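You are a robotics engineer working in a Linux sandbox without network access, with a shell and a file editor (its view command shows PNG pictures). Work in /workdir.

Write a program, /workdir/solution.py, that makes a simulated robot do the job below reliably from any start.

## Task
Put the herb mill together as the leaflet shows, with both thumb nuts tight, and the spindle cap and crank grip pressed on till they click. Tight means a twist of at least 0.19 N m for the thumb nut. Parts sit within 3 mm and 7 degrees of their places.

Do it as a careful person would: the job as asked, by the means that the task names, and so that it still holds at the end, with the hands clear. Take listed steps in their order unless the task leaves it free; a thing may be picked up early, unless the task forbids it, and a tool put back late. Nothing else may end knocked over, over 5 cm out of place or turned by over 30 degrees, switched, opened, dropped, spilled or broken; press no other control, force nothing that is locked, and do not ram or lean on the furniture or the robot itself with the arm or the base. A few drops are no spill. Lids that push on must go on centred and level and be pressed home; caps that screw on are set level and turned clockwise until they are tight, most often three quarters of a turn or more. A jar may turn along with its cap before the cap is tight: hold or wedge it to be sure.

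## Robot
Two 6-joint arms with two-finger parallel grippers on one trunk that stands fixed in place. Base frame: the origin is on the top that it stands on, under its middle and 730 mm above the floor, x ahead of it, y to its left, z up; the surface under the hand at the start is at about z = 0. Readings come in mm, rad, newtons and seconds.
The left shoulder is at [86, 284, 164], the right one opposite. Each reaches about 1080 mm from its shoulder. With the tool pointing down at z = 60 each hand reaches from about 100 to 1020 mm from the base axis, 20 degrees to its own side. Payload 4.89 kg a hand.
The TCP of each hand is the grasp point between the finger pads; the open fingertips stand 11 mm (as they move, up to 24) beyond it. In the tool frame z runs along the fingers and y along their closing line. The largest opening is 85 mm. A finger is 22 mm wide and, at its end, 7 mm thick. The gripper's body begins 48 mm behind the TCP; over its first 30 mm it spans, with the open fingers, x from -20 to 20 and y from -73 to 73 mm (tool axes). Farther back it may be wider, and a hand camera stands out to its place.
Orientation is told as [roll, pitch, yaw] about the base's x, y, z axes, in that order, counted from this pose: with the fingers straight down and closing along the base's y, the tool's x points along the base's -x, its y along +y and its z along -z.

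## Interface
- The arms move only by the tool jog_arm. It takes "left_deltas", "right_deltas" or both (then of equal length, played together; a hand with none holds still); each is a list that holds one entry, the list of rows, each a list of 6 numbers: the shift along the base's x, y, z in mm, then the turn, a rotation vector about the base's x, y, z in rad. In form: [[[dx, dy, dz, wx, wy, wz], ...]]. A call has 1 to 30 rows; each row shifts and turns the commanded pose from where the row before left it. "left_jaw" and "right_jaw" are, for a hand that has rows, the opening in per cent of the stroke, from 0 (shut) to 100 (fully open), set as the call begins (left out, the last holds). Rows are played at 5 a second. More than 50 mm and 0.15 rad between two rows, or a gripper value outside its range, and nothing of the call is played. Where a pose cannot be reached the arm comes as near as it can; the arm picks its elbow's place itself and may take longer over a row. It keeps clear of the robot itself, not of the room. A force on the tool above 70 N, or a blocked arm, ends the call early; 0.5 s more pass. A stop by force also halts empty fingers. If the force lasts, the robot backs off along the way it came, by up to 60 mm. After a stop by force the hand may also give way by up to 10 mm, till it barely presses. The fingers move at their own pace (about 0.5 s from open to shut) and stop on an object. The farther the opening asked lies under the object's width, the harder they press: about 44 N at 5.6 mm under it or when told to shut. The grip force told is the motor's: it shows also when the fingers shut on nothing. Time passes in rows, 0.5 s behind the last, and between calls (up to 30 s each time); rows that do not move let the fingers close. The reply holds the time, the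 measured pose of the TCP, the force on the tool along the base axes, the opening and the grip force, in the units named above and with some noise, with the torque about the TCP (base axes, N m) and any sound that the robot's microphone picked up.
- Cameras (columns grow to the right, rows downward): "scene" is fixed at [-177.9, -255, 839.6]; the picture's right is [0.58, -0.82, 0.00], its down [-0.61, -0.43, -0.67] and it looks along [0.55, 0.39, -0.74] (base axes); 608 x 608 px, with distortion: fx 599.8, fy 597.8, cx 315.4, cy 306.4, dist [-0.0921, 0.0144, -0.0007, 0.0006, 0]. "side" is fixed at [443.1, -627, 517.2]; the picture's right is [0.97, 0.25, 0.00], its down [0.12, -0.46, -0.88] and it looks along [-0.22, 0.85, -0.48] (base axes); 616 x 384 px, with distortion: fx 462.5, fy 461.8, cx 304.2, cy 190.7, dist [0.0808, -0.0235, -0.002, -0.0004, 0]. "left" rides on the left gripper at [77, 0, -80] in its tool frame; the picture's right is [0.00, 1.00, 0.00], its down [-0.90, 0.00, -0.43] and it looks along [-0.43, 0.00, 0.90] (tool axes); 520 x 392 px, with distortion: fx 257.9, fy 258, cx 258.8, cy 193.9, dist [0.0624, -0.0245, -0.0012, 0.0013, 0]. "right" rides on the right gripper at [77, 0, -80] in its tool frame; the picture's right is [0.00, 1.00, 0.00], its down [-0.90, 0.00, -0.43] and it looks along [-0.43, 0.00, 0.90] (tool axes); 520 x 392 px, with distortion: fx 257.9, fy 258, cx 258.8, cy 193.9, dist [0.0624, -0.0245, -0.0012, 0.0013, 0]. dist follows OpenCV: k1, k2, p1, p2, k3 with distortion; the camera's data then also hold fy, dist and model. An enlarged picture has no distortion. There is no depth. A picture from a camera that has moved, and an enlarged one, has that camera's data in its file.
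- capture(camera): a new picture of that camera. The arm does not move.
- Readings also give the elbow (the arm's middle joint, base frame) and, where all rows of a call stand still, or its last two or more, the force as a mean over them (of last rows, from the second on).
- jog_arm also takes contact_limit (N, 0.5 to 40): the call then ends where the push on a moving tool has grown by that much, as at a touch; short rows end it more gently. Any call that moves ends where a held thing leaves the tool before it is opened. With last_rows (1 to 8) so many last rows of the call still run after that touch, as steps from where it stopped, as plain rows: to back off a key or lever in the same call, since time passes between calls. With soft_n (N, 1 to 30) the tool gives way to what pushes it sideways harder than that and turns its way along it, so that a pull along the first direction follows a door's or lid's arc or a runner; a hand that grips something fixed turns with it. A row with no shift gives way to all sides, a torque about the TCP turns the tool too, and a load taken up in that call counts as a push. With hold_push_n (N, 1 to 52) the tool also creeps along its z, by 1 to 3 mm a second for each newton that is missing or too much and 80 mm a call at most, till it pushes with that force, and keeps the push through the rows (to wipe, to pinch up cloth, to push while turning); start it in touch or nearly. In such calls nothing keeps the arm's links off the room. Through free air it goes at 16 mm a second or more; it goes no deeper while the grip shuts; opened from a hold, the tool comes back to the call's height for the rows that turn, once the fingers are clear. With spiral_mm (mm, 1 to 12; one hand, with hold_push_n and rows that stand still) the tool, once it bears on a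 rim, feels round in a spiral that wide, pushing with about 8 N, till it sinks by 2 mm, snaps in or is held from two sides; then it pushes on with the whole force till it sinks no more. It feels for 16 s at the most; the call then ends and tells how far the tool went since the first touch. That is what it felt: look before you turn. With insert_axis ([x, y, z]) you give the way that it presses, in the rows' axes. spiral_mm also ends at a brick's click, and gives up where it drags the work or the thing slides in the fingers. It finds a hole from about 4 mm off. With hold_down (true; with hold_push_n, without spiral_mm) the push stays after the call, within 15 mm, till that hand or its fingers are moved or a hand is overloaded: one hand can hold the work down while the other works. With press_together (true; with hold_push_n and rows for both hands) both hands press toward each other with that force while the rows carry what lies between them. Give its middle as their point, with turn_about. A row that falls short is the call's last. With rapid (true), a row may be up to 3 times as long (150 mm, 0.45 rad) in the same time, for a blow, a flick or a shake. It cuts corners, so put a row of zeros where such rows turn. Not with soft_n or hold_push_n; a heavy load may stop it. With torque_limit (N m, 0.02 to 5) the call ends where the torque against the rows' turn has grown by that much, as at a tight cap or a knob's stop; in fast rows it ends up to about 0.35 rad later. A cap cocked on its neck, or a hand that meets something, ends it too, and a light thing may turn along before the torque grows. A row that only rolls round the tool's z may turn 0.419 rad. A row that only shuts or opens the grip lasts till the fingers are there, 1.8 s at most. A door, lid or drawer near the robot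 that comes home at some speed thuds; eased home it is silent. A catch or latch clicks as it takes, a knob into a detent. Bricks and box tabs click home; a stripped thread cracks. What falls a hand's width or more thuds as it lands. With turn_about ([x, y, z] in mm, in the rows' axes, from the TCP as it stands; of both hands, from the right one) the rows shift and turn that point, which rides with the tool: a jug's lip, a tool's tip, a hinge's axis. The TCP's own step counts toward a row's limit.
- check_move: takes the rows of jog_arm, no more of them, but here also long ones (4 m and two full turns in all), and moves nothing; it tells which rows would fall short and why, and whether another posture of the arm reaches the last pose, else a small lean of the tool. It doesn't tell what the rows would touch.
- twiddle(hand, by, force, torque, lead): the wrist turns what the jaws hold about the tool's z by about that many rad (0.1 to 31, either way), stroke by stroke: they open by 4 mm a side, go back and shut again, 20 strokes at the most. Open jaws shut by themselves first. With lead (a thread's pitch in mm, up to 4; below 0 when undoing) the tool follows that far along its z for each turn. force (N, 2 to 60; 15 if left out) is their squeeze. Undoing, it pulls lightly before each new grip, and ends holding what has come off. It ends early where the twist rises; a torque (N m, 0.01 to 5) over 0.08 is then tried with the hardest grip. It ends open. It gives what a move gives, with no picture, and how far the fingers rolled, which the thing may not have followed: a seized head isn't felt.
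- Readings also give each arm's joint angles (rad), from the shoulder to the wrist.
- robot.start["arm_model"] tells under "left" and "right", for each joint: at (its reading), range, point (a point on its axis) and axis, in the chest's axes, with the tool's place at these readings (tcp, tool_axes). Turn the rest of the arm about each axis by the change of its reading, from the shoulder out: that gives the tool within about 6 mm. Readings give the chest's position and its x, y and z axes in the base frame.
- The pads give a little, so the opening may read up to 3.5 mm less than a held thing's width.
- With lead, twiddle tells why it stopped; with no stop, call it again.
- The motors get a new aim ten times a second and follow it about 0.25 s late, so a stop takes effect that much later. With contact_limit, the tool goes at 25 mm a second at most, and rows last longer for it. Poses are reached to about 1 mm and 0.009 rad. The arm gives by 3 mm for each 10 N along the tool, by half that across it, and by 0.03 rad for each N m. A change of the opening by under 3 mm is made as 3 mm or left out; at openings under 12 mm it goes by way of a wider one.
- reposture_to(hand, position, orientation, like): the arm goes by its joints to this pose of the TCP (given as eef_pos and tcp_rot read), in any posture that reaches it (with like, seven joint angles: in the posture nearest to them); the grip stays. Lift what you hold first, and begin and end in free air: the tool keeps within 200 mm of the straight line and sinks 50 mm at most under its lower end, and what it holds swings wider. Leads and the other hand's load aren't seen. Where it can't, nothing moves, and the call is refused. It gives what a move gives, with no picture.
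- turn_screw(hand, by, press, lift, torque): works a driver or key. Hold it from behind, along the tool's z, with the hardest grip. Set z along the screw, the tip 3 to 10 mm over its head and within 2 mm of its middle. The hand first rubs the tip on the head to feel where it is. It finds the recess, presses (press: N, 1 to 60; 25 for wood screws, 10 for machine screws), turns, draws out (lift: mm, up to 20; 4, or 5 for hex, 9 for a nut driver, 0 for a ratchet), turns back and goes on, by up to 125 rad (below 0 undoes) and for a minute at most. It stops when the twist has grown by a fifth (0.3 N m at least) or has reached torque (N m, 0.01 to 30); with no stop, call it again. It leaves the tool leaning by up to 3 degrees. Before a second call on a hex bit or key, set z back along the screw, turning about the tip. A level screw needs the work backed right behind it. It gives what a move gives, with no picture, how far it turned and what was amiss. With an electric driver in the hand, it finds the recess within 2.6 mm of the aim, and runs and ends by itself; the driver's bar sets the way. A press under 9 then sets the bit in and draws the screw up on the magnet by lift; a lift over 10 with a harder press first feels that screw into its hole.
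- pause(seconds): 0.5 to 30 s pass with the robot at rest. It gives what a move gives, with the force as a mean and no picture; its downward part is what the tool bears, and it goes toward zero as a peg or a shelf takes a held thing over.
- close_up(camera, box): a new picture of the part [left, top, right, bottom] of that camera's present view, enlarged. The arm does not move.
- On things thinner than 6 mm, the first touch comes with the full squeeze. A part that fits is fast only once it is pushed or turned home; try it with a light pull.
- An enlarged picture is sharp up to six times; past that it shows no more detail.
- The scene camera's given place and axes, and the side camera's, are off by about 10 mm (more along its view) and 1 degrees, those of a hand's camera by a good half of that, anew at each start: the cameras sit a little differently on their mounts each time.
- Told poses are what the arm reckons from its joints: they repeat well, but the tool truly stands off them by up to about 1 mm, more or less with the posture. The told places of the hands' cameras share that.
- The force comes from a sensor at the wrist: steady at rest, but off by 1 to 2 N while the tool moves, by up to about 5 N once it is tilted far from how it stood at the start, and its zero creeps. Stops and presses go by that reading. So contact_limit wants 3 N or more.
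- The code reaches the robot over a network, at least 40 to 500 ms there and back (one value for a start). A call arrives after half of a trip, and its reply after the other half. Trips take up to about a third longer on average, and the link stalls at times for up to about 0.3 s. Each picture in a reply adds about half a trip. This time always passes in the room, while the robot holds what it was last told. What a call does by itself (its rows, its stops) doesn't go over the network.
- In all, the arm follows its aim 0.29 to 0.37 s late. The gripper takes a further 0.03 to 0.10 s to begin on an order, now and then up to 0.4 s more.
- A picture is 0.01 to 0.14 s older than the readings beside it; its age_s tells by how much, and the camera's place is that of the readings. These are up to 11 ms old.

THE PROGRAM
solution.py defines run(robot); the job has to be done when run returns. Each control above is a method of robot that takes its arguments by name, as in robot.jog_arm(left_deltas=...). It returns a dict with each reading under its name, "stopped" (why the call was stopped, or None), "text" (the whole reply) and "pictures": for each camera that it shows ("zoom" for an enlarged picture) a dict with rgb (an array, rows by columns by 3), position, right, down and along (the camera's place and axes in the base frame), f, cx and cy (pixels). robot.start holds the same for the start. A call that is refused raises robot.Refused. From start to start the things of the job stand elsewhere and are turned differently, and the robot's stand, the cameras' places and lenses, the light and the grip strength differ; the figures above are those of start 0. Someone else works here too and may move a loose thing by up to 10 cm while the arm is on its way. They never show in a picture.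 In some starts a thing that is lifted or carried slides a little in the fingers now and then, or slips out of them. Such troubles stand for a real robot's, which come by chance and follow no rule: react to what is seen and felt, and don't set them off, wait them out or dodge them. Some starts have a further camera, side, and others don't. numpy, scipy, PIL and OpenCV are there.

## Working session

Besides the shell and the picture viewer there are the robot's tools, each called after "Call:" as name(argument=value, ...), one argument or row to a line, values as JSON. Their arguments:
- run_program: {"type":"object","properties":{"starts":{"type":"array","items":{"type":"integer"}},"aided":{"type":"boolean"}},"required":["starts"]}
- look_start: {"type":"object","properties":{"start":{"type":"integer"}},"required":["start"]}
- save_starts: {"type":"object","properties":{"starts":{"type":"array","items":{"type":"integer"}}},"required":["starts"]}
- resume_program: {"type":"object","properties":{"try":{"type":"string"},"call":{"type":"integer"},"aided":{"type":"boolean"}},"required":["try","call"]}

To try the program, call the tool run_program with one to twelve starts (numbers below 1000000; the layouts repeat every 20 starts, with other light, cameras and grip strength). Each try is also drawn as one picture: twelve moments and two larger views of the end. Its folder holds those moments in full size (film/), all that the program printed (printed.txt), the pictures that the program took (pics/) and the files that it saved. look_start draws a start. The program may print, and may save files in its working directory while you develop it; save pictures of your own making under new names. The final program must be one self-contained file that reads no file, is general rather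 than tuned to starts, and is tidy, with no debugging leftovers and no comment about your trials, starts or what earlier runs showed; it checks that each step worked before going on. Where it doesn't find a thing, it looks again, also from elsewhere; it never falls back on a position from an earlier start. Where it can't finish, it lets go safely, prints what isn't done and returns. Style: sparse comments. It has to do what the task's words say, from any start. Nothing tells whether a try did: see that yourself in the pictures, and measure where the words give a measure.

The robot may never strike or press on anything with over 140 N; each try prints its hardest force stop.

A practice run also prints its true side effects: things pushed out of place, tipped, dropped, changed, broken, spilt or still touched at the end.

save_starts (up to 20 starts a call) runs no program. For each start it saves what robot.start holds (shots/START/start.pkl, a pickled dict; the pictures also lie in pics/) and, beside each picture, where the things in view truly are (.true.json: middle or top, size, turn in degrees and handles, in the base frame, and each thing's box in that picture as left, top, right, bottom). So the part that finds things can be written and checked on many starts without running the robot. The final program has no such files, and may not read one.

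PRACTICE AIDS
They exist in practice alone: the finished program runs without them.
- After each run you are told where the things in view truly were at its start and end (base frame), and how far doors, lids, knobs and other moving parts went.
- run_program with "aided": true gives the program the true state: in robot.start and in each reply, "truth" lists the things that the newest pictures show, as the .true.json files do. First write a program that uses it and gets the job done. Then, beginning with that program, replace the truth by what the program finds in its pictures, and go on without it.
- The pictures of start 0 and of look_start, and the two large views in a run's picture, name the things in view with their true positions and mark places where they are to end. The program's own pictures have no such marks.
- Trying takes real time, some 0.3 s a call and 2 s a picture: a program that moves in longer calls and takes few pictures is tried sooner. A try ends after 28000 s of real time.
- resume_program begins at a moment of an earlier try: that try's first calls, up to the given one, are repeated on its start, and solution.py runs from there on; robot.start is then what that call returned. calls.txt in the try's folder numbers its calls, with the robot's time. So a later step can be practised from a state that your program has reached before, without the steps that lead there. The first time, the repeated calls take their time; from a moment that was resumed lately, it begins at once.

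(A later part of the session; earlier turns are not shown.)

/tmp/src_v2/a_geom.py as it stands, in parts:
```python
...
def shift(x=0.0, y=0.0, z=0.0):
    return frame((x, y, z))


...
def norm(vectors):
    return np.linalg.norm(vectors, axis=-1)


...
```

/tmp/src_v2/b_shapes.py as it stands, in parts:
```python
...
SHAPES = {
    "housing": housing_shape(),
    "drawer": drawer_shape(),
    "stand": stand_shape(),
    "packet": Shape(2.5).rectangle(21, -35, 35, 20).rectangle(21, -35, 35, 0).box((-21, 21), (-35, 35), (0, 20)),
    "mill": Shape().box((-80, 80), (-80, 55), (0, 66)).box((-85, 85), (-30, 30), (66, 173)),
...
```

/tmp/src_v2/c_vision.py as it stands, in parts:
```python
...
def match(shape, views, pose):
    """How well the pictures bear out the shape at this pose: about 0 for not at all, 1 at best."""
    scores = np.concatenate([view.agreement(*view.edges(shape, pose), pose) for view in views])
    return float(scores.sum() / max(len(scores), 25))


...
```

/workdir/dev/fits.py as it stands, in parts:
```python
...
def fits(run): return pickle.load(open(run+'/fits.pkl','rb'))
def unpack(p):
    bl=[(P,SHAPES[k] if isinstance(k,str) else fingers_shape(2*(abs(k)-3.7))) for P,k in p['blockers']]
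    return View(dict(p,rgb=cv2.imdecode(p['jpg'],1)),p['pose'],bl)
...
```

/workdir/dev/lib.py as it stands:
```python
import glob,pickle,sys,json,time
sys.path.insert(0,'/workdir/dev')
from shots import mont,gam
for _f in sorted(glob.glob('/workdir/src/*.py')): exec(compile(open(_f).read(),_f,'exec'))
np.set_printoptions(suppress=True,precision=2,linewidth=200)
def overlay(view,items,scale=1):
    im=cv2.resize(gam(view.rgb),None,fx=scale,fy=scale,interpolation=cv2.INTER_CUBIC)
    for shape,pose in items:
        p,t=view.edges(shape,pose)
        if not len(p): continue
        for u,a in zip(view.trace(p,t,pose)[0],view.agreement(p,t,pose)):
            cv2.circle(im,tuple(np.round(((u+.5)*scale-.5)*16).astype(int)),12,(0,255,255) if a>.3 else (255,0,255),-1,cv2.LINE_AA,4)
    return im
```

```bash
cd /workdir && sed -n 291,540p src/h_job*; cat dev/log.py
```

```text
    def lower(self, part, way):
        """Lowers the part along its way, feeling round for the hole wherever it catches."""
        hand, low_enough = self.hand, way[-1][2, 3] + SEATS[part.kind].free
        hand.settle(way[0])
        for _ in range(4):
            path = [hand.aim]
            for stage in [*way[1:-1], raised(way[-1], -1)]:
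                if stage[2, 3] < path[-1][2, 3]:
                    path += list(hand.line(path[-1], stage, 3.0))
            hand.play(path[1:], contact_limit=4)
            caught = hand.pose[2, 3]
            if caught < low_enough:
                return
            self.check_mill()
            hand.play([hand.aim] * 2, hold_push_n=6, spiral_mm=3, insert_axis=[0, 0, -1])
            if hand.pose[2, 3] < low_enough:
                return
            if hand.pose[2, 3] > caught - 1.5:
                break
            way = shift(*(hand.pose - way[np.argmin(np.abs(way[:, 2, 3] - caught))])[:2, 3]) @ way
        hand.rise(10)
        self.check_hold()
        self.measure_mill()
        raise Failed(f"the {part.kind} did not go on")

    def slip_on(self, part):
        if not part.fitted:
            self.lower(part, self.approach(part))
            self.hand.let_go()
            self.hand.rise(30)

    def slide_in(self, drawer):
        hand = self.hand
        if not self.is_on_mill(drawer):
            _, start, end = self.approach(drawer)
            hand.settle(start)
            if hand.move(end, 4.0, contact_limit=5) and norm((hand.pose - end)[:3, 3]) > 8:
                hand.move(start, 8.0)
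                hand.rise(30)
                self.set_down()
                self.measure_mill()
                raise Failed("the drawer did not go into its opening")
            hand.move(raised(hand.aim, -4), 1.5, contact_limit=3)
            hand.let_go(10)
            hand.rise(45)
        place = self.place_of(drawer)
        out = (inv(place) @ drawer.pose)[1, 3]
        starts = [place @ tool_pose((0, out - KNOB - 18, 34), yaw) for yaw in ACROSS]
        start = starts[hand.travel([raised(pose, 30) for pose in starts], 0)]
        if hand.move(start, 6.0, contact_limit=5):
            raise Failed("the fingers did not get behind the drawer's knob")
        hand.move(shift(*place[:3, 1] * (10 - out)) @ start, 4.0, contact_limit=5)
        hand.move(shift(*place[:3, 1] * -10) @ hand.aim)
        drawer.pose = place
        hand.rise(50)

    def screw_on(self, nut):
        hand, stud = self.hand, self.place_of(nut)
        if self.is_on_mill(nut):
            hovers = [tool_pose((*stud[:2, 3], NUT_HOLD + 30), yaw) for yaw in ANY_YAW]
            if hand.move(raised(hovers[hand.travel(hovers, NUT_CLEAR)], -30), 5.0, contact_limit=5):
                raise Failed("the fingers did not get round the nut")
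        else:
            self.lower(nut, self.approach(nut))
        hand.load, nut.pose = None, stud
        mill = [thing for thing in self.things if thing.fitted] + [self.housing, nut]
        back, ahead = (hand.free_roll(way, NUT_CLEAR, mill) for way in (1, -1))
        start, stroke = tool_pose(hand.aim[:3, 3], hand.yaw + back), max(back + ahead, 10)
        for _ in range(NUT_TURNS * 360 // stroke):
            self.regrip(start)
            if hand.move(raised(start, -NUT_PITCH * stroke / 360) @ turn(stroke), torque_limit=0.11):
                twist = self.tighten(min(stroke, 130), zero=self.regrip(start))
                if twist > NUT_TIGHT:
                    break
        else:
            twist = 0.0
        hand.set_opening(NUT_CLEAR)
        hand.rise(40)
        if twist < NUT_TIGHT:
            raise Failed("the nut did not come tight")
        print(f"The nut took a twist of {twist:.2f} N m.")

    def regrip(self, pose):
        """Rolls back with the fingers clear of both nut and hopper, and shuts them; returns the idle twist."""
        hand = self.hand
        hand.set_opening(NUT_CLEAR)
        hand.move(pose, still=2)
        idle = hand.twist
        hand.set_opening(0)
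        if abs(hand.opening - GRIPS["nut"][0].width) > 3:
            hand.set_opening(NUT_CLEAR)
            raise Failed("the fingers did not close on the nut")
        return idle

    def tighten(self, degrees, zero):
        """Turns in small steps until the twist is ample or the pads have slid over the knurl; returns its peak."""
        hand, twists = self.hand, []
        for _ in range(degrees // 3):
            hand.play([hand.aim @ turn(3)])
            twists.append(hand.twist - zero)
            if twists[-1] > NUT_AMPLE or len(twists) > 14 and max(twists) < NUT_SNUG:
                break
        return max(twists)

    def press_on(self, part):
        hand, hand.snapped = self.hand, False
        if not self.is_on_mill(part):
            self.lower(part, self.approach(part))
        elif part.fast:
            return
        else:
            self.take(part, self.picks(part, GRIPS[part.kind], (0,)))
        for force in (12, 18, 24, 30):
            if not hand.snapped:
                hand.play([hand.aim] * 5, hold_push_n=force)
        part.fast = hand.snapped
        hand.let_go()
        hand.rise(30)
        if not part.fast:
            raise Failed(f"the {part.kind} did not click")

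    def pinches(self, pin):
        """Poses of a hand on its side that have one fingertip under the crank's end and one over its grip."""
        hand, close = self.hand, (self.crank, *self.all("grip"), *self.all("nut"))
        lean, heading, way = np.array(list(product((90, 84), range(-110, 111, 10), (-1, 1)))).T
        poses = np.array([flat(*pin[:2, 3], yaw_of(pin) + yaw, PINCH_Z) @ turn(roll, EX)
                          for yaw, roll in zip(heading + 90 * way, way * lean)])
        poses = poses @ FLIP @ shift(z=7 - fingertip(PINCH_NARROW))
        room = np.minimum(hand.slack(poses, PINCH_WIDE, skip=close, margin=3),
                          hand.slack(shift(*PINCH_RUN * pin[:3, 0]) @ poses, PINCH_WIDE, margin=5))
        order = np.argsort(abs(heading) / 60 - lean - np.minimum(room, 8))
        return poses[order[room[order] > 0]]

    def pinch(self, grip):
        """Slides in along the crank, narrowing in time to pass over the nut, and shuts; tells if the grip clicked."""
        hand, pin = self.hand, flat(*grip.pose[:2, 3], yaw_of(self.crank.pose))
        pinches, out = self.pinches(pin), pin[:3, 0]
        pinch = pinches[hand.travel(shift(*PINCH_RUN * out) @ pinches, PINCH_WIDE)]
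        outside, inside = hand.aim, raised(pinch, 2.5)
        hand.settle(outside)
        hand.snapped = False
        aslant = np.arccos(np.clip(-out @ pinch[:3, 2], -1, 1))
        if not hand.move(shift(*(10 + 4 * aslant) * out) @ pinch, 5.0, contact_limit=5):
            hand.play([raised(hand.aim, 2.5)] * 2, PINCH_NARROW)
            hand.move(inside, 3.0, contact_limit=8)
            outside = raised(outside, 2.5)
        if norm((hand.pose - inside)[:3, 3]) < 4:
            hand.play([hand.aim] * 6, 0)
            grip.fast = hand.snapped or PINCH_HOME - 4 < hand.opening < PINCH_HOME
            hand.set_opening(PINCH_NARROW + 2)
        hand.move(outside, 6.0, still=1)
        return grip.fast

    def pinch_on(self, grip):
        """The crank gives way under a push from above, so the fingers press grip and crank together if they can."""
        if not self.is_on_mill(grip):
            self.slip_on(grip)
            if not self.is_seated(grip) and not self.is_on_mill(grip):
                raise Failed("the grip did not stay on its pin")
        with suppress(NoWay):
            if grip.fast or self.pinch(grip):
                return
        if self.is_seated(grip) or self.is_on_mill(grip):
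            self.press_on(grip)

    def point_crank(self):
        """Turns the crank by its grip until it points as on the leaflet; tells whether it did so already."""
        hand, grip = self.hand, self.all("grip")[0]
        self.measure_mill()
        axis, off = flat(*self.crank.pose[:2, 3]), yaw_of(inv(self.housing.pose) @ self.crank.pose)
        if abs(off) > 3:
            self.take(grip, self.picks(grip, GRIPS["grip"], (0,)))
            hand.play([axis @ turn(-off * share) @ inv(axis) @ hand.aim for share in np.linspace(0.1, 1, 10)])
            self.crank.pose = axis @ turn(-off) @ inv(axis) @ self.crank.pose
            hand.let_go()
            hand.rise(30)
        return abs(off) <= 3

    def attempt(self, action, times=6):
        """Repeats the action until it reports success, getting the hand clear after each mishap."""
        for index in range(times):
            try:
                if action():
                    return
                trouble = "it did not check out"
            except (Failed, self.robot.Refused) as mishap:
                trouble = mishap
                self.back_off(afresh=index % 2)
            print("Trying again:", trouble)
        raise Failed(trouble)

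    def back_off(self, afresh):
        try:
            self.hand.rise()
            if afresh and self.hand.load not in (None, self.spindle):
                self.set_down()
        except (Failed, self.robot.Refused):
            self.hand.lose_aim()

    def fit(self, part, put_on):
        def once():
            if not part.known and (part is self.spindle or norm((part.pose - self.place_of(part))[:2, 3]) < 15):
                self.is_seated(part)
            put_on(part)
            return self.is_seated(part)

        self.attempt(once)

    def steps(self):
        yield "looking over the table", lambda: (self.measure_room(), self.survey())
        yield "making room", lambda: self.attempt(self.clear_site, 8)
        ways = {"drawer": self.slide_in, "nut": self.screw_on, "grip": self.pinch_on, "cap": self.press_on}
        for kind in SEATS:
            for part in self.all(kind):
                yield f"fitting the {kind}", partial(self.fit, part, ways.get(kind, self.slip_on))
        yield "pointing the crank", lambda: self.attempt(self.point_crank)

    def stand_clear(self):
        hand = self.hand
        try:
            if hand.load:
                self.set_down()
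            hand.rise()
            hand.travel([shift(0, y, z) @ hand.aim for y in (0, -100, 100) for z in (120, 60)])
        except Exception as mishap:
            print("The hand could not be drawn back any further:", mishap)


def run(robot):
    assembly = Assembly(robot)
    steps = list(assembly.steps())
    for index, (name, action) in enumerate(steps):
        try:
            action()
        except Exception as trouble:
            print(f"Stopped while {name}: {trouble}. Not done:", ", ".join(name for name, _ in steps[index:]))
            break
    else:
        print("The herb mill is together.")
    assembly.stand_clear()


# ---- dev logging
import pickle, time, sys, traceback
np.set_printoptions(suppress=True, precision=1, linewidth=220)
KINDS = {'leaflet': 'leaflet', 'mill housing': 'housing', 'catch drawer': 'drawer', 'spindle stand': 'stand', 'spindle': 'spindle', 'burr spring': 'spring', 'cone burr': 'cone', 'ring burr': 'ring', 'hopper': 'hopper', 'thumb nut': 'nut', 'crank': 'crank', 'spindle cap': 'cap', 'crank grip': 'grip'}
KNOWN = ('clock', 'left_', 'right_', 'chest', 'left joints', 'right joints', 'hardest press', 'stops so far')
LOG = open('log.txt', 'w'); SHOTS = []; NAMES = {id(v): k for k, v in SHAPES.items()}
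def log(*a): print(*a, file=LOG, flush=True)
def six(p): return np.r_[p[:3, 3], np.degrees(rotvec(p))]
def callers(n=2, k=3):
    out = []; f = sys._getframe(n)
    while f and len(out) < k:
        if f.f_code.co_name not in ('play', 'move', '<lambda>', '<genexpr>', '<listcomp>', 'wrapped', 'once', 'attempt', 'zoom', 'view'): out.append(f.f_code.co_name)
        f = f.f_back
    return '<'.join(out)
class Proxy:
    def __init__(s, robot):
        s._r = robot; s.n = 0; s.start = robot.start; s.Refused = robot.Refused; s.seen = {}; s.t = 0
    def __getattr__(s, name):
        f = getattr(s._r, name)
        def call(**k):
            s.n += 1
            try: r = f(**k)
            except s.Refused as e: log(f'#{s.n} REFUSED {name} {e} {callers()}'); raise
            x = ' | '.join(x for x in r['text'].split('\n') if x.strip() and not x.startswith(KNOWN)).replace('the force on the tool changed by as much as was asked; the commanded pose now lies on the row\'s line, as far along as the tool got', 'TOUCH')
            if name in ('jog_arm', 'twiddle'):
                h = 'right' if 'right_deltas' in k else 'left'; s.t = r['clock']
                o = {a: b for a, b in k.items() if 'deltas' not in a and a not in ('hand', 'insert_axis')}
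                log(f"#{s.n} t{r['clock']:.0f} {callers()} {h[0]} {np.array(r[h + '_eef_pos'])} {np.degrees(r[h + '_tcp_rot']).round()} w{r[h + '_gripper_width']} g{r[h + '_grip_force']:.0f} F{np.array(r[h + '_ft_force']).round()} {'M%.2f' % r[h + '_moment'][2] if 'tighten' in callers() else ''} {' '.join(f'{a}={b:.3g}' for a, b in o.items())} {x[:330]}")
            elif name == 'check_move' and 'fall short' in x: log(f'#{s.n} CHECK {callers()} {x[:200]}')
            for o in r.get('truth') or ():
                if o['name'] in KINDS and o['name'] != 'thumb nut' or o['name'] == 'thumb nut':
                    now = (tuple(o['centre']), o.get('yaw'), o.get('tilt'))
                    old = s.seen.setdefault(o['name'], [])
                    if not any(norm(np.subtract(now[0], p[0])) < 1.9 and abs(wrap((now[1] or 0) - (p[1] or 0))) < 3 and abs((now[2] or 0) - (p[2] or 0)) < 3 for p in old):
                        old.append(now); log(f"      TRUTH {KINDS[o['name']]} {o['centre']} yaw {o.get('yaw')} tilt {o.get('tilt')} z {o.get('foot_top_z')}")
            return r
        return call
_locate = locate
def locate(shape, views, guess, spans, sigmas=None, axes=None):
    pose, q = _locate(shape, views, guess, spans, sigmas, axes)
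    who = callers(2, 2)
    if not who.startswith(('candidates', 'find_leaflet', 'calibrate', 'fallen_fits')):
        kind = NAMES.get(id(shape), '?'); d = six(inv(guess) @ pose)
        log(f"   fit{len(SHOTS)} {who} {kind} q{q:.2f} d{d} at {pose[:3, 3]} yaw {yaw_of(pose):.1f}")
        SHOTS.append(dict(tag=f'{who} {kind} q{q:.2f}', kind=kind, pose=pose, guess=guess, spans=spans, sigmas=sigmas, axes=axes, views=[pack(v) for v in views]))
    return pose, q
def pack(v):
    if not hasattr(v, 'packed'): v.packed = dict(jpg=cv2.imencode('.jpg', v.rgb, [1, 97])[1], f=v.focal, cx=v.centre[0], cy=v.centre[1], pose=v.pose, blockers=[(p, NAMES.get(id(s)) or s.blocks[0][1]) for p, s in v.blockers])
    return v.packed
_candidates = candidates
def candidates(kind, views, low, high, is_free):
    fits = _candidates(kind, views, low, high, is_free)
    log(f'   candidates {kind} fit{len(SHOTS)}', ' '.join(f'{q:.2f}@{p[0, 3]:.0f},{p[1, 3]:.0f}' for p, q in fits[:4]))
    SHOTS.append(dict(tag='candidates ' + kind, kind=kind, pose=fits[0][0] if fits else np.eye(4), low=low, high=high, views=[pack(v) for v in views]))
    return fits
_fallen_fits = fallen_fits
def fallen_fits(thing, view):
    fits = _fallen_fits(thing, view); best = sorted(fits, key=lambda f: -f[1])
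    log(f'   fit{len(SHOTS)} fallen {thing.kind}', ' '.join(f'{q:.2f}@{p[0, 3]:.0f},{p[1, 3]:.0f},t{tilt_of(p):.0f},y{yaw_of(p):.0f}' for p, q in best[:4]))
    SHOTS.append(dict(tag=f'fallen {thing.kind} q{best[0][1]:.2f}', kind=thing.kind, pose=best[0][0], guess=thing.pose, views=[pack(view)]))
    return fits
def traced(cls, *names):
    for name in names:
        def make(f, name):
            def wrapped(self, *a, **k):
                log(f"== {name} {getattr(a[0], 'kind', '') if a else ''}")
                try: r = f(self, *a, **k)
                except Failed as e: log(f'!! {name}: {e}'); raise
                except Exception: log(traceback.format_exc()); raise
                if name == 'survey': log('   room', six(self.room.leaflet), self.room.far_wall, self.room.left_wall)
                if name in ('is_seated', 'choose_site'): log('   ->', r if name == 'is_seated' else six(inv(self.housing.pose) @ r))
                return r
            return wrapped
        setattr(cls, name, make(getattr(cls, name), name))
traced(Assembly, 'survey', 'sweep', 'pinch', 'clear_site', 'choose_site', 'bring_out', 'slide_housing', 'set_down', 'slip_on', 'slide_in', 'screw_on', 'press_on', 'pinch_on', 'is_seated', 'stand_clear', 'stand_up', 'point_crank')
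_run = run
def run(robot):
    t = time.time(); robot = Proxy(robot)
    try: _run(robot)
    except Exception: log(traceback.format_exc()); raise
    finally:
        pickle.dump(SHOTS, open('fits.pkl', 'wb')); log('real', round(time.time() - t), 'cpu', round(time.process_time()))
```

```bash
cd /workdir && awk 'length>120{print FILENAME":"FNR": "length}' src/*.py; python3 -m pyflakes solution.py 2>&1 | head; cat runs/043_start73/printed.txt; grep -n '^==\|^!!' runs/043_start73/log.txt | head -80
```

```text
src/e_hand.py:128: 122
src/e_hand.py:209: 121
src/e_hand.py:256: 121
src/g_bench.py:156: 122
src/g_bench.py:257: 124
python3.13: No module named pyflakes
Trying again: the fingers did not close on the drawer
Trying again: the housing slipped out of the fingers
Trying again: it did not check out
Trying again: the cone slipped out of the fingers
Trying again: the ring slipped out of the fingers
The nut took a twist of 0.35 N m.
The nut took a twist of 0.29 N m.
The herb mill is together.
17:== survey 
50:== clear_site 
57:== choose_site 
62:== sweep 
96:== bring_out ring
108:== set_down 
118:== bring_out drawer
124:!! bring_out: the fingers did not close on the drawer
125:!! clear_site: the fingers did not close on the drawer
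127:== clear_site 
134:== choose_site 
139:== bring_out drawer
148:== set_down 
158:== bring_out cone
170:== set_down 
180:== bring_out spring
192:== set_down 
199:== slide_housing 
211:!! slide_housing: the housing slipped out of the fingers
212:!! clear_site: the housing slipped out of the fingers
214:== clear_site 
225:== choose_site 
227:== slide_housing 
242:== clear_site 
249:== choose_site 
254:== bring_out spring
263:== set_down 
270:== slide_housing 
288:== clear_site 
295:== choose_site 
297:== slide_in drawer
333:== is_seated drawer
342:== slip_on spindle
369:== is_seated spindle
378:== slip_on spring
401:== is_seated spring
411:== slip_on cone
425:!! slip_on: the cone slipped out of the fingers
427:== is_seated cone
437:== slip_on cone
462:== is_seated cone
472:== slip_on ring
489:!! slip_on: the ring slipped out of the fingers
491:== slip_on ring
521:== is_seated ring
531:== slip_on hopper
555:== is_seated hopper
565:== screw_on nut
664:== is_seated nut
674:== screw_on nut
804:== is_seated nut
814:== slip_on crank
836:== is_seated crank
846:== pinch_on grip
847:== slip_on grip
871:== is_seated grip
881:== pinch grip
894:== is_seated grip
904:== press_on cap
932:== is_seated cap
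942:== point_crank 
947:== stand_clear 
```

```bash
cd /workdir && cat runs/043_start41/printed.txt; grep -n 'check_mill' runs/043_start41/log.txt | cut -c1-200; cat dev/f.sh; cat dev/all.sh
```

```text
The nut took a twist of 0.33 N m.
Trying again: the mill has been moved
The nut took a twist of 0.30 N m.
Trying again: the mill has been moved
The herb mill is together.
176:   fit51 check_mill<approach housing q0.90 d[ 0.8 -0.2  0.   0.   0.  -0.1] at [408.1  93.7   0. ] yaw -152.8
221:   fit61 check_mill<approach housing q0.82 d[ 0.1 -0.2  0.   0.   0.   0. ] at [408.9  93.8   0. ] yaw -152.8
255:   fit71 check_mill<approach housing q0.83 d[-0.4  0.2  0.   0.   0.  -0.1] at [409.2  93.8   0. ] yaw -152.8
290:   fit82 check_mill<approach housing q0.86 d[-0.2 -0.1  0.   0.   0.   0. ] at [408.8  93.7   0. ] yaw -152.7
326:   fit93 check_mill<approach housing q0.85 d[-0.  -0.3  0.   0.   0.   0. ] at [408.9  93.9   0. ] yaw -152.7
361:   fit104 check_mill<approach housing q0.79 d[-0.2 -0.2  0.   0.   0.  -0. ] at [408.9  93.9   0. ] yaw -152.7
397:   fit115 check_mill<approach housing q0.82 d[-0.6 -0.3  0.   0.   0.  -0.1] at [409.3  94.3   0. ] yaw -152.8
502:   fit126 check_mill<approach housing q0.75 d[-4.8  0.2  0.   0.   0.  -0.1] at [412.9  95.5   0. ] yaw -152.9
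503:#432 t783 rise<check_mill<approach l [464.5 122.1 157.1] [ 0.  0. 57.] w24.4 g31 F[ 1.  0. -0.]   
507:#435 t787 go_and_see<measure_mill<check_mill l [403.3 138.1 192.7] [ 0.  0. 97.] w24.4 g31 F[ 1.  0. -0.]   
508:   fit127 measure_mill<check_mill housing q0.85 d[-0.1 -0.   0.   0.   0.  -0. ] at [408.7  93.6   0. ] yaw -152.8
509:   fit128 measure_mill<check_mill spindle q0.93 d[-0.   0.  -0.   0.2 -0.1 -0.4] at [408.7  93.6  48. ] yaw -153.5
517:   fit131 check_mill<approach housing q0.76 d[-0.  -0.2  0.   0.   0.   0. ] at [408.6  93.8   0. ] yaw -152.7
657:   fit142 check_mill<approach housing q0.79 d[ 4.5  0.3  0.   0.   0.  -0. ] at [404.8  91.5   0. ] yaw -152.9
658:#559 t1073 rise<check_mill<approach l [409.4  94.5 209.7] [  -0.   -0. -152.] w21.8 g31 F[ 0. -0. -0.]   
662:#562 t1077 go_and_see<measure_mill<check_mill l [372.6  74.9 173.1] [   0.   20. -152.] w21.8 g31 F[ 1. -1. -1.]   
663:   fit143 measure_mill<check_mill housing q0.84 d[-0.3 -0.   0.   0.   0.  -0.1] at [409.   93.9   0. ] yaw -152.9
664:   fit144 measure_mill<check_mill spindle q0.92 d[-0.   0.  -0.  -0.1  0.1 -0.6] at [409.   93.9  48. ] yaw -153.5
671:   fit147 check_mill<approach housing q0.90 d[-0.6  0.2  0.   0.   0.   0.1] at [409.6  93.9   0. ] yaw -152.9
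706:   fit158 check_mill<approach housing q0.81 d[ 0.1 -0.   0.   0.   0.   0.1] at [408.8  93.8   0. ] yaw -152.8
764:   fit173 check_mill<approach housing q0.89 d[ 0.3 -0.1  0.   0.   0.   0. ] at [408.7  93.8   0. ] yaw -152.9
#!/bin/bash
# dev/f.sh RUN from to
sed -n "$2,$3p" /workdir/runs/$1/log.txt | grep -v "settle<\|follow<travel<overview\|go_and_see<" | sed 's/ F\[[-0-2. ]*\]//; s/left_jaw/jaw/; s/contact_limit/cl/; s/  */ /g; s/\[ /[/g; s/\. / /g; s/\.\]/]/g; s/stopped in row [0-9]* (left hand)://' | cut -c1-${4:-160}
#!/bin/bash
cd /workdir; L=${@:-$(seq 0 19)}; export OMP_NUM_THREADS=1 OPENBLAS_NUM_THREADS=1
echo $L | tr ' ' '\n' | xargs -P2 -I{} sh -c 'timeout 150 python3 dev/dry.py {} > /tmp/dry{}.txt 2>&1'
for n in $L; do uniq /tmp/dry$n.txt | grep -v "is together" | sed 's/Not done.*//; s/few(37):approach:housing//' | tr '\n' ' ' | cut -c1-420; echo; done
```

```bash
cd /workdir && dev/f.sh 043_start73 118 148 200; echo ...; dev/f.sh 043_start73 199 296 170
```

```text
== bring_out drawer
#171 t195 follow<take<lift l [181.4 268.2 65.8] [-0 45 3] w71.2 g0 F[3 -2 0] jaw=84 
 fit31 take<lift drawer q0.84 d[-0.2 -0 0 0 0 -0.1] at [212.1 270 0 ] yaw 93.6
#173 t198 take<lift<bring_out l [182.1 268.4 25.7] [-0 45 3] w71.2 g0 cl=7 
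#174 t199 set_opening<take<lift l [182.6 268.2 26.8] [-0 45 3] w60.0 g20 F[1 -1 5] jaw=0 
#175 t201 set_opening<take<lift l [182.5 267.8 26.9] [-1 45 3] w71.2 g0 jaw=84 
!! bring_out: the fingers did not close on the drawer
!! clear_site: the fingers did not close on the drawer
#176 t203 rise<back_off<run l [181.6 268.5 65.5] [0 45 4] w71.2 g0 
== clear_site 
#178 t206 follow<travel<go_and_see l [153 122 192.7] [-0 35 -17] w85.2 g0 jaw=100 
 fit32 inspect<see housing q0.93 d[0.1 -0.1 0 0 0 -0 ] at [138.7 116.4 0 ] yaw 167.3
#182 t209 follow<travel<go_and_see l [171.4 88.4 170.1] [0 20 -37] w85.2 g0 jaw=100 
 fit33 measure_mill<clear_site housing q0.90 d[-0.3 0.1 0 0 0 -0 ] at [138.9 116.2 0 ] yaw 167.3
== choose_site 
 -> [-143.5 90.6 0 0 0 0 ]
#186 t219 follow<travel<go_and_see l [223.6 254 109.3] [0 20 -17] w85.2 g0 jaw=100 
 fit34 inspect<see drawer q0.94 d[-0 0.1 0 0 0 -0.4] at [212 270.2 0 ] yaw 93.3
== bring_out drawer
#190 t223 follow<take<lift l [182 268.9 65.6] [0 45 3] w71.2 g0 jaw=84 
 fit35 take<lift drawer q0.83 d[0 -0.1 0 0 0 0.1] at [212.1 270.2 0 ] yaw 93.4
#192 t226 take<lift<bring_out l [182.1 268.6 26.3] [0 45 3] w71.2 g0 cl=7 
#193 t228 set_opening<take<lift l [183.2 268.9 28 ] [0 44 3] w56.0 g21 F[3 -2 9] jaw=0 
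#194 t229 rise<lift<bring_out l [181.2 269 65.7] [0 45 3] w56.0 g21 
 TRUTH drawer [184.0, 269.0, 57.0] yaw 93.0 tilt 1 z [37.0, 77.0]
 fit36 check_hold<lift drawer q0.72 d[-0 -0.5 -0.1 -0 -0 -0 ] at [210.1 270.6 37.2] yaw 93.3
 fit37 check_hold<lift drawer q0.77 d[0 -3.1 10.3 -4.2 -0 0 ] at [212.8 270.9 37.6] yaw 93.3
== set_down 
...
== slide_housing 
#240 t300 follow<travel<go_and_see l [141.7 114.5 192.4] [-0 35 -75] w85.2 g0 jaw=100 
 fit46 inspect<see housing q0.93 d[-0.2 -0 0 0 0 -0 ] at [139.2 116.2 0 ] yaw 167.2
#244 t304 follow<take<slide_housing l [144.8 110.7 96 ] [0 25 -43] w26.5 g0 jaw=30.6 
 fit47 take<slide_housing housing q0.92 d[0.2 -0.2 0 0 0 0.1] at [139 116.4 0 ] yaw 167.4
#246 t306 take<slide_housing<clear_site l [144.5 110.6 84.3] [0 25 -43] w26.5 g0 F[1 0 3] cl=7 
#247 t307 set_opening<take<slide_housing l [144.7 110.7 84.3] [0 25 -43] w17.2 g22 jaw=0 
#248 t314 slide_housing<clear_site<run l [205.4 49.8 84.3] [0 26 -43] w16.5 g22 F[-4 8 3] cl=25 
 TRUTH housing [199.0, 72.0, 52.0] yaw 161.0 tilt 0 z [0.0, 104.0]
#249 t319 slide_housing<clear_site<run l [246 9.3 86.1] [-0 25 -43] w0.0 g13 F[2 -1 3] cl=25  TOUCH
 TRUTH housing [234.0, 36.0, 52.0] yaw 162.0 tilt 0 z [0.0, 104.0]
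!! slide_housing: the housing slipped out of the fingers
!! clear_site: the housing slipped out of the fingers
#250 t320 rise<back_off<run l [246 9.3 86 ] [-0 25 -43] w0.0 g12 F[2 -0 7] 
== clear_site 
 TRUTH housing [236.0, 34.0, 52.0] yaw 162.0 tilt 0 z [0.0, 104.0]
#253 t323 overview<search<find l [236.2 -18.8 188.4] [-0 25 -90] w84.8 g0 
 candidates housing fit48 0.91@232,23 0.16@253,-77 0.16@217,130 0.12@379,-6
#259 t329 follow<travel<go_and_see l [231.7 -7.6 202.2] [0 20 -90] w84.8 g0 jaw=100 
 fit49 inspect<see housing q0.92 d[-0.2 0.1 0 0 0 -0 ] at [231.9 22.6 0 ] yaw 162.1
#263 t332 follow<travel<go_and_see l [228.2 -20.5 169.3] [0 20 -90] w84.8 g0 jaw=100 
 fit50 measure_mill<clear_site housing q0.90 d[0.1 0.2 0 0 0 0 ] at [231.8 22.4 0 ] yaw 162.2
== choose_site 
 -> [-22.5 30.6 0 0 0 -0 ]
== slide_housing 
#267 t337 follow<travel<go_and_see l [231.4 -7.2 202.8] [0 20 -90] w84.8 g0 jaw=100 
 fit51 inspect<see housing q0.92 d[0.1 -0.3 0 0 0 -0 ] at [231.8 22.7 0 ] yaw 162.1
#271 t341 follow<take<slide_housing l [231.4 22.6 97.5] [-0 -0 -48] w26.0 g0 jaw=30.6 
 fit52 take<slide_housing housing q0.93 d[0.1 0.3 0 0 0 0 ] at [231.6 22.4 0 ] yaw 162.1
#273 t343 take<slide_housing<clear_site l [231.4 23 85.5] [-0 -0 -48] w26.0 g0 cl=7 
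#274 t344 set_opening<take<slide_housing l [231.3 22.9 85.7] [0 -0 -48] w17.2 g22 jaw=0 
#275 t348 slide_housing<clear_site<run l [242.8 -11.8 84.9] [0 0 -48] w16.8 g22 F[-2 6 0] cl=25 
 TRUTH housing [246.0, 2.0, 52.0] yaw 155.0 tilt 0 z [0.0, 104.0]
#276 t349 set_opening<let_go<slide_housing l [242.8 -11.8 84.8] [0 0 -48] w24.5 g0 jaw=29.2 
#277 t351 rise<slide_housing<clear_site l [242.5 -13.5 135.2] [0 -0 -48] w24.5 g0 
#279 t353 follow<travel<go_and_see l [272.4 -33.1 202.5] [0 20 -48] w84.8 g0 jaw=100 
 fit53 inspect<see housing q0.92 d[3.5 -2 0 0 0 -7 ] at [240.2 -8.7 0 ] yaw 155.3
== clear_site 
#283 t356 follow<travel<go_and_see l [270.6 -30.4 205.7] [0 20 -48] w84.8 g0 jaw=100 
 fit54 inspect<see housing q0.91 d[0 -0.1 0 0 0 0 ] at [240.2 -8.6 0 ] yaw 155.4
#287 t359 follow<travel<go_and_see l [266.2 -42.3 169.4] [0 20 -48] w84.8 g0 jaw=100 
 fit55 measure_mill<clear_site housing q0.89 d[-0.2 0.2 0 0 0 -0.1] at [240.4 -8.9 0 ] yaw 155.3
== choose_site 
 -> [-5 10.9 0 0 0 0 ]
#291 t364 follow<travel<go_and_see l [338.8 -189.7 58.3] [0 0 -48] w84.8 g0 jaw=100 
 fit56 inspect<see spring q0.85 d[-0.3 0.3 0 0 0 0 ] at [289.9 -130.1 0 ] yaw 0.0
== bring_out spring
#295 t368 follow<take<lift l [289.5 -130 47.4] [-0 -0 -60] w30.5 g0 jaw=36.2 
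 fit57 take<lift spring q0.77 d[0.5 -0.2 0 0 0 0 ] at [290.4 -130.3 0 ] yaw 0.0
#297 t369 take<lift<bring_out l [289.4 -130.3 26.4] [-0 -0 -60] w30.5 g0 cl=7 
#298 t371 set_opening<take<lift l [289.4 -130.2 26.4] [-0 -0 -60] w14.8 g22 jaw=0 
#299 t372 rise<lift<bring_out l [289.1 -130 65.8] [-0 0 -60] w14.8 g22 
 TRUTH spring [289.0, -130.0, 46.0] yaw 130.0 tilt 1 z [39.0, 52.0]
 fit58 check_hold<lift spring q0.46 d[0 -0 -0 0 0 -0] at [289 -130 39.4] yaw 0.0
 fit59 check_hold<lift spring q0.48 d[-0 0.1 11.1 0 0 -0 ] at [289 -130 40.5] yaw 0.0
== set_down 
#302 t378 follow<travel<set_down l [350.1 110.1 58.7] [-0 -0 -60] w14.8 g22 
 TRUTH spring [350.0, 110.0, 39.0] yaw 130.0 tilt 1 z [32.0, 45.0]
#303 t381 set_down<bring_out<clear_site l [350.2 110 26.3] [-0 -0 -60] w14.8 g22 cl=4  TOUCH
 TRUTH spring [351.0, 110.0, 6.0] yaw 130.0 tilt 0 z [0.0, 12.0]
#304 t382 set_opening<let_go<set_down l [350.2 110 26.2] [-0 -0 -60] w27.2 g0 jaw=31.5 
#305 t384 rise<set_down<bring_out l [349.7 109.5 55.8] [-0 -0 -60] w27.2 g0 
== slide_housing 
#307 t387 follow<travel<go_and_see l [263.1 -35.9 205.9] [-0 20 -60] w85.2 g0 jaw=100 
 fit60 inspect<see housing q0.92 d[-0.2 -0.4 0 0 0 0 ] at [240.7 -8.6 0 ] yaw 155.3
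#311 t391 follow<take<slide_housing l [240.7 -9.3 97.6] [0 0 -55] w26.5 g0 jaw=30.6 
 fit61 take<slide_housing housing q0.93 d[0.3 0.4 0 0 0 0.1] at [240.3 -8.8 0 ] yaw 155.4
#313 t392 take<slide_housing<clear_site l [240.8 -9.3 86 ] [0 0 -55] w26.5 g0 cl=7 
#317 t397 set_opening<take<slide_housing l [240.7 -9.4 86 ] [0 0 -55] w17.2 g22 F[-0 -0 3] jaw=0 
#318 t399 slide_housing<clear_site<run l [240.9 -19.1 85.1] [0 1 -55] w17.2 g22 F[1 8 0] cl=25 
 TRUTH housing [246.0, -7.0, 52.0] yaw 154.0 tilt 0 z [0.0, 104.0]
#319 t401 set_opening<let_go<slide_housing l [240.9 -19.1 85.1] [0 1 -54] w24.8 g0 jaw=29.6 
#320 t402 rise<slide_housing<clear_site l [240.4 -21.4 135.6] [0 0 -54] w25.2 g0 
#322 t404 follow<travel<go_and_see l [266.5 -42.7 205.5] [0 20 -55] w85.2 g0 jaw=100 
 fit62 inspect<see housing q0.92 d[0.3 -0 0 0 0 -1.8] at [240.1 -17.6 0 ] yaw 153.7
== clear_site 
#326 t407 follow<travel<go_and_see l [266.4 -42.5 206.6] [0 20 -55] w85.2 g0 jaw=100 
 fit63 inspect<see housing q0.92 d[0.1 0 0 0 0 0 ] at [240 -17.6 0 ] yaw 153.7
#330 t410 follow<travel<go_and_see l [261.4 -54.3 169.9] [0 20 -55] w85.2 g0 jaw=100 
 fit64 measure_mill<clear_site housing q0.88 d[0.2 0.1 0 0 0 -0 ] at [239.8 -17.6 0 ] yaw 153.6
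== choose_site 
 -> [0 0 0 0 0 0]
```

```bash
cd /workdir && cat dev/fits.py; python3 dev/fits.py runs/043_start41 2 0.8 126 142
```

```text
"""python3 dev/fits.py RUN ncols scale idx... : fitted outlines of logged fits"""
from lib import *
def fits(run): return pickle.load(open(run+'/fits.pkl','rb'))
def unpack(p):
    bl=[(P,SHAPES[k] if isinstance(k,str) else fingers_shape(2*(abs(k)-3.7))) for P,k in p['blockers']]
    return View(dict(p,rgb=cv2.imdecode(p['jpg'],1)),p['pose'],bl)
if __name__=='__main__':
    S=fits(sys.argv[1]);ims=[];lab=[]
    for a in sys.argv[4:]:
        raw=a.endswith('r');s=S[int(a.rstrip('r'))]
        for p in s['views']: ims.append(overlay(unpack(p),[] if raw else [(SHAPES[s['kind']],s['pose'])]));lab.append(a+' '+s['tag'])
    mont(ims,int(sys.argv[2]),'/workdir/v/m.png',lab,float(sys.argv[3]))
```

```bash
cd /workdir/dev && cat > /tmp/cm.py <<'E'
import sys; sys.path.insert(0,'/workdir/dev')
from fits import *
import glob
for run in sorted(glob.glob('/workdir/runs/043_*')):
    S=fits(run); out=[]
    for i,s in enumerate(S):
        if s['tag'].startswith('check_mill'):
            v=[unpack(p) for p in s['views']]; sh=SHAPES['housing']
            q=match(sh,v,s['pose']); g=match(sh,v,s['guess'])
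            alt=max(match(sh,v,s['guess']@shift(*d)) for d in ((3,0),(-3,0),(0,3),(0,-3),(4.7,0),(-4.7,0)))
            out.append(f"{q:.2f}/{g:.2f}/{alt:.2f}"+('*' if norm((s['pose']-s['guess'])[:2,3])>2.5 else ''))
    print(run[-10:],' '.join(out))
E
python3 /tmp/cm.py
```

```text
43_start27 0.88/0.50/0.42 0.78/0.78/0.35 0.81/0.82/0.36 0.81/0.77/0.35 0.80/0.80/0.37 0.78/0.74/0.43 0.79/0.72/0.57 0.80/0.77/0.79 0.88/0.86/0.87 0.84/0.79/0.73 0.87/0.88/0.72
43_start28 0.82/0.82/0.61 0.79/0.79/0.36 0.80/0.80/0.38 0.83/0.79/0.39 0.82/0.81/0.38 0.83/0.81/0.38 0.74/0.70/0.46 0.58/0.59/0.43 0.83/0.83/0.79 0.78/0.77/0.64 0.80/0.76/0.65 0.74/0.67/0.64
43_start34 0.88/0.81/0.68 0.84/0.82/0.51 0.88/0.88/0.55 0.86/0.82/0.53 0.83/0.84/0.43 0.79/0.73/0.43 0.78/0.69/0.63 0.83/0.78/0.67 0.94/0.94/0.89 0.87/0.85/0.77 0.93/0.89/0.77
43_start41 0.90/0.91/0.78 0.80/0.81/0.50 0.81/0.79/0.54 0.84/0.83/0.48 0.83/0.82/0.40 0.77/0.74/0.37 0.81/0.74/0.57 0.74/0.71/0.73* 0.74/0.73/0.72 0.78/0.76/0.80* 0.88/0.80/0.83 0.78/0.78/0.71 0.88/0.86/0.71
43_start43 0.84/0.84/0.40 0.84/0.79/0.35 0.87/0.84/0.51 0.83/0.77/0.42 0.63/0.60/0.48 0.78/0.79/0.77 0.93/0.74/0.88 0.75/0.72/0.63 0.81/0.60/0.52
43_start44 0.71/0.71/0.29 0.67/0.68/0.31 0.76/0.66/0.37 0.75/0.72/0.45 0.75/0.73/0.47 0.79/0.55/0.57 0.75/0.72/0.59 0.65/0.60/0.63 0.74/0.76/0.65 0.77/0.64/0.58
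43_start50 0.84/0.84/0.41 0.83/0.73/0.38 0.87/0.87/0.59 0.88/0.81/0.59 0.82/0.79/0.44 0.82/0.79/0.72 0.90/0.88/0.69 0.90/0.88/0.85 0.87/0.82/0.75 0.88/0.90/0.87
43_start57 0.83/0.66/0.57 0.85/0.86/0.39 0.83/0.72/0.39 0.81/0.77/0.37 0.86/0.78/0.57 0.75/0.63/0.31 0.81/0.77/0.68 0.76/0.57/0.51 0.77/0.62/0.50 0.67/0.65/0.61 0.85/0.79/0.93 0.81/0.76/0.73 0.85/0.85/0.71
43_start58 0.74/0.70/0.58 0.79/0.79/0.35 0.78/0.73/0.35 0.79/0.78/0.35 0.77/0.75/0.41 0.71/0.56/0.39 0.75/0.75/0.65 0.79/0.74/0.54 0.78/0.72/0.77 0.80/0.73/0.64 0.78/0.76/0.66
43_start73 0.97/0.95/0.81 0.84/0.83/0.45 0.89/0.88/0.49 0.81/0.80/0.47 0.77/0.77/0.45 0.92/0.92/0.85 0.88/0.80/0.69 0.79/0.78/0.79 0.94/0.85/0.84 0.88/0.81/0.74 0.93/0.88/0.77
```

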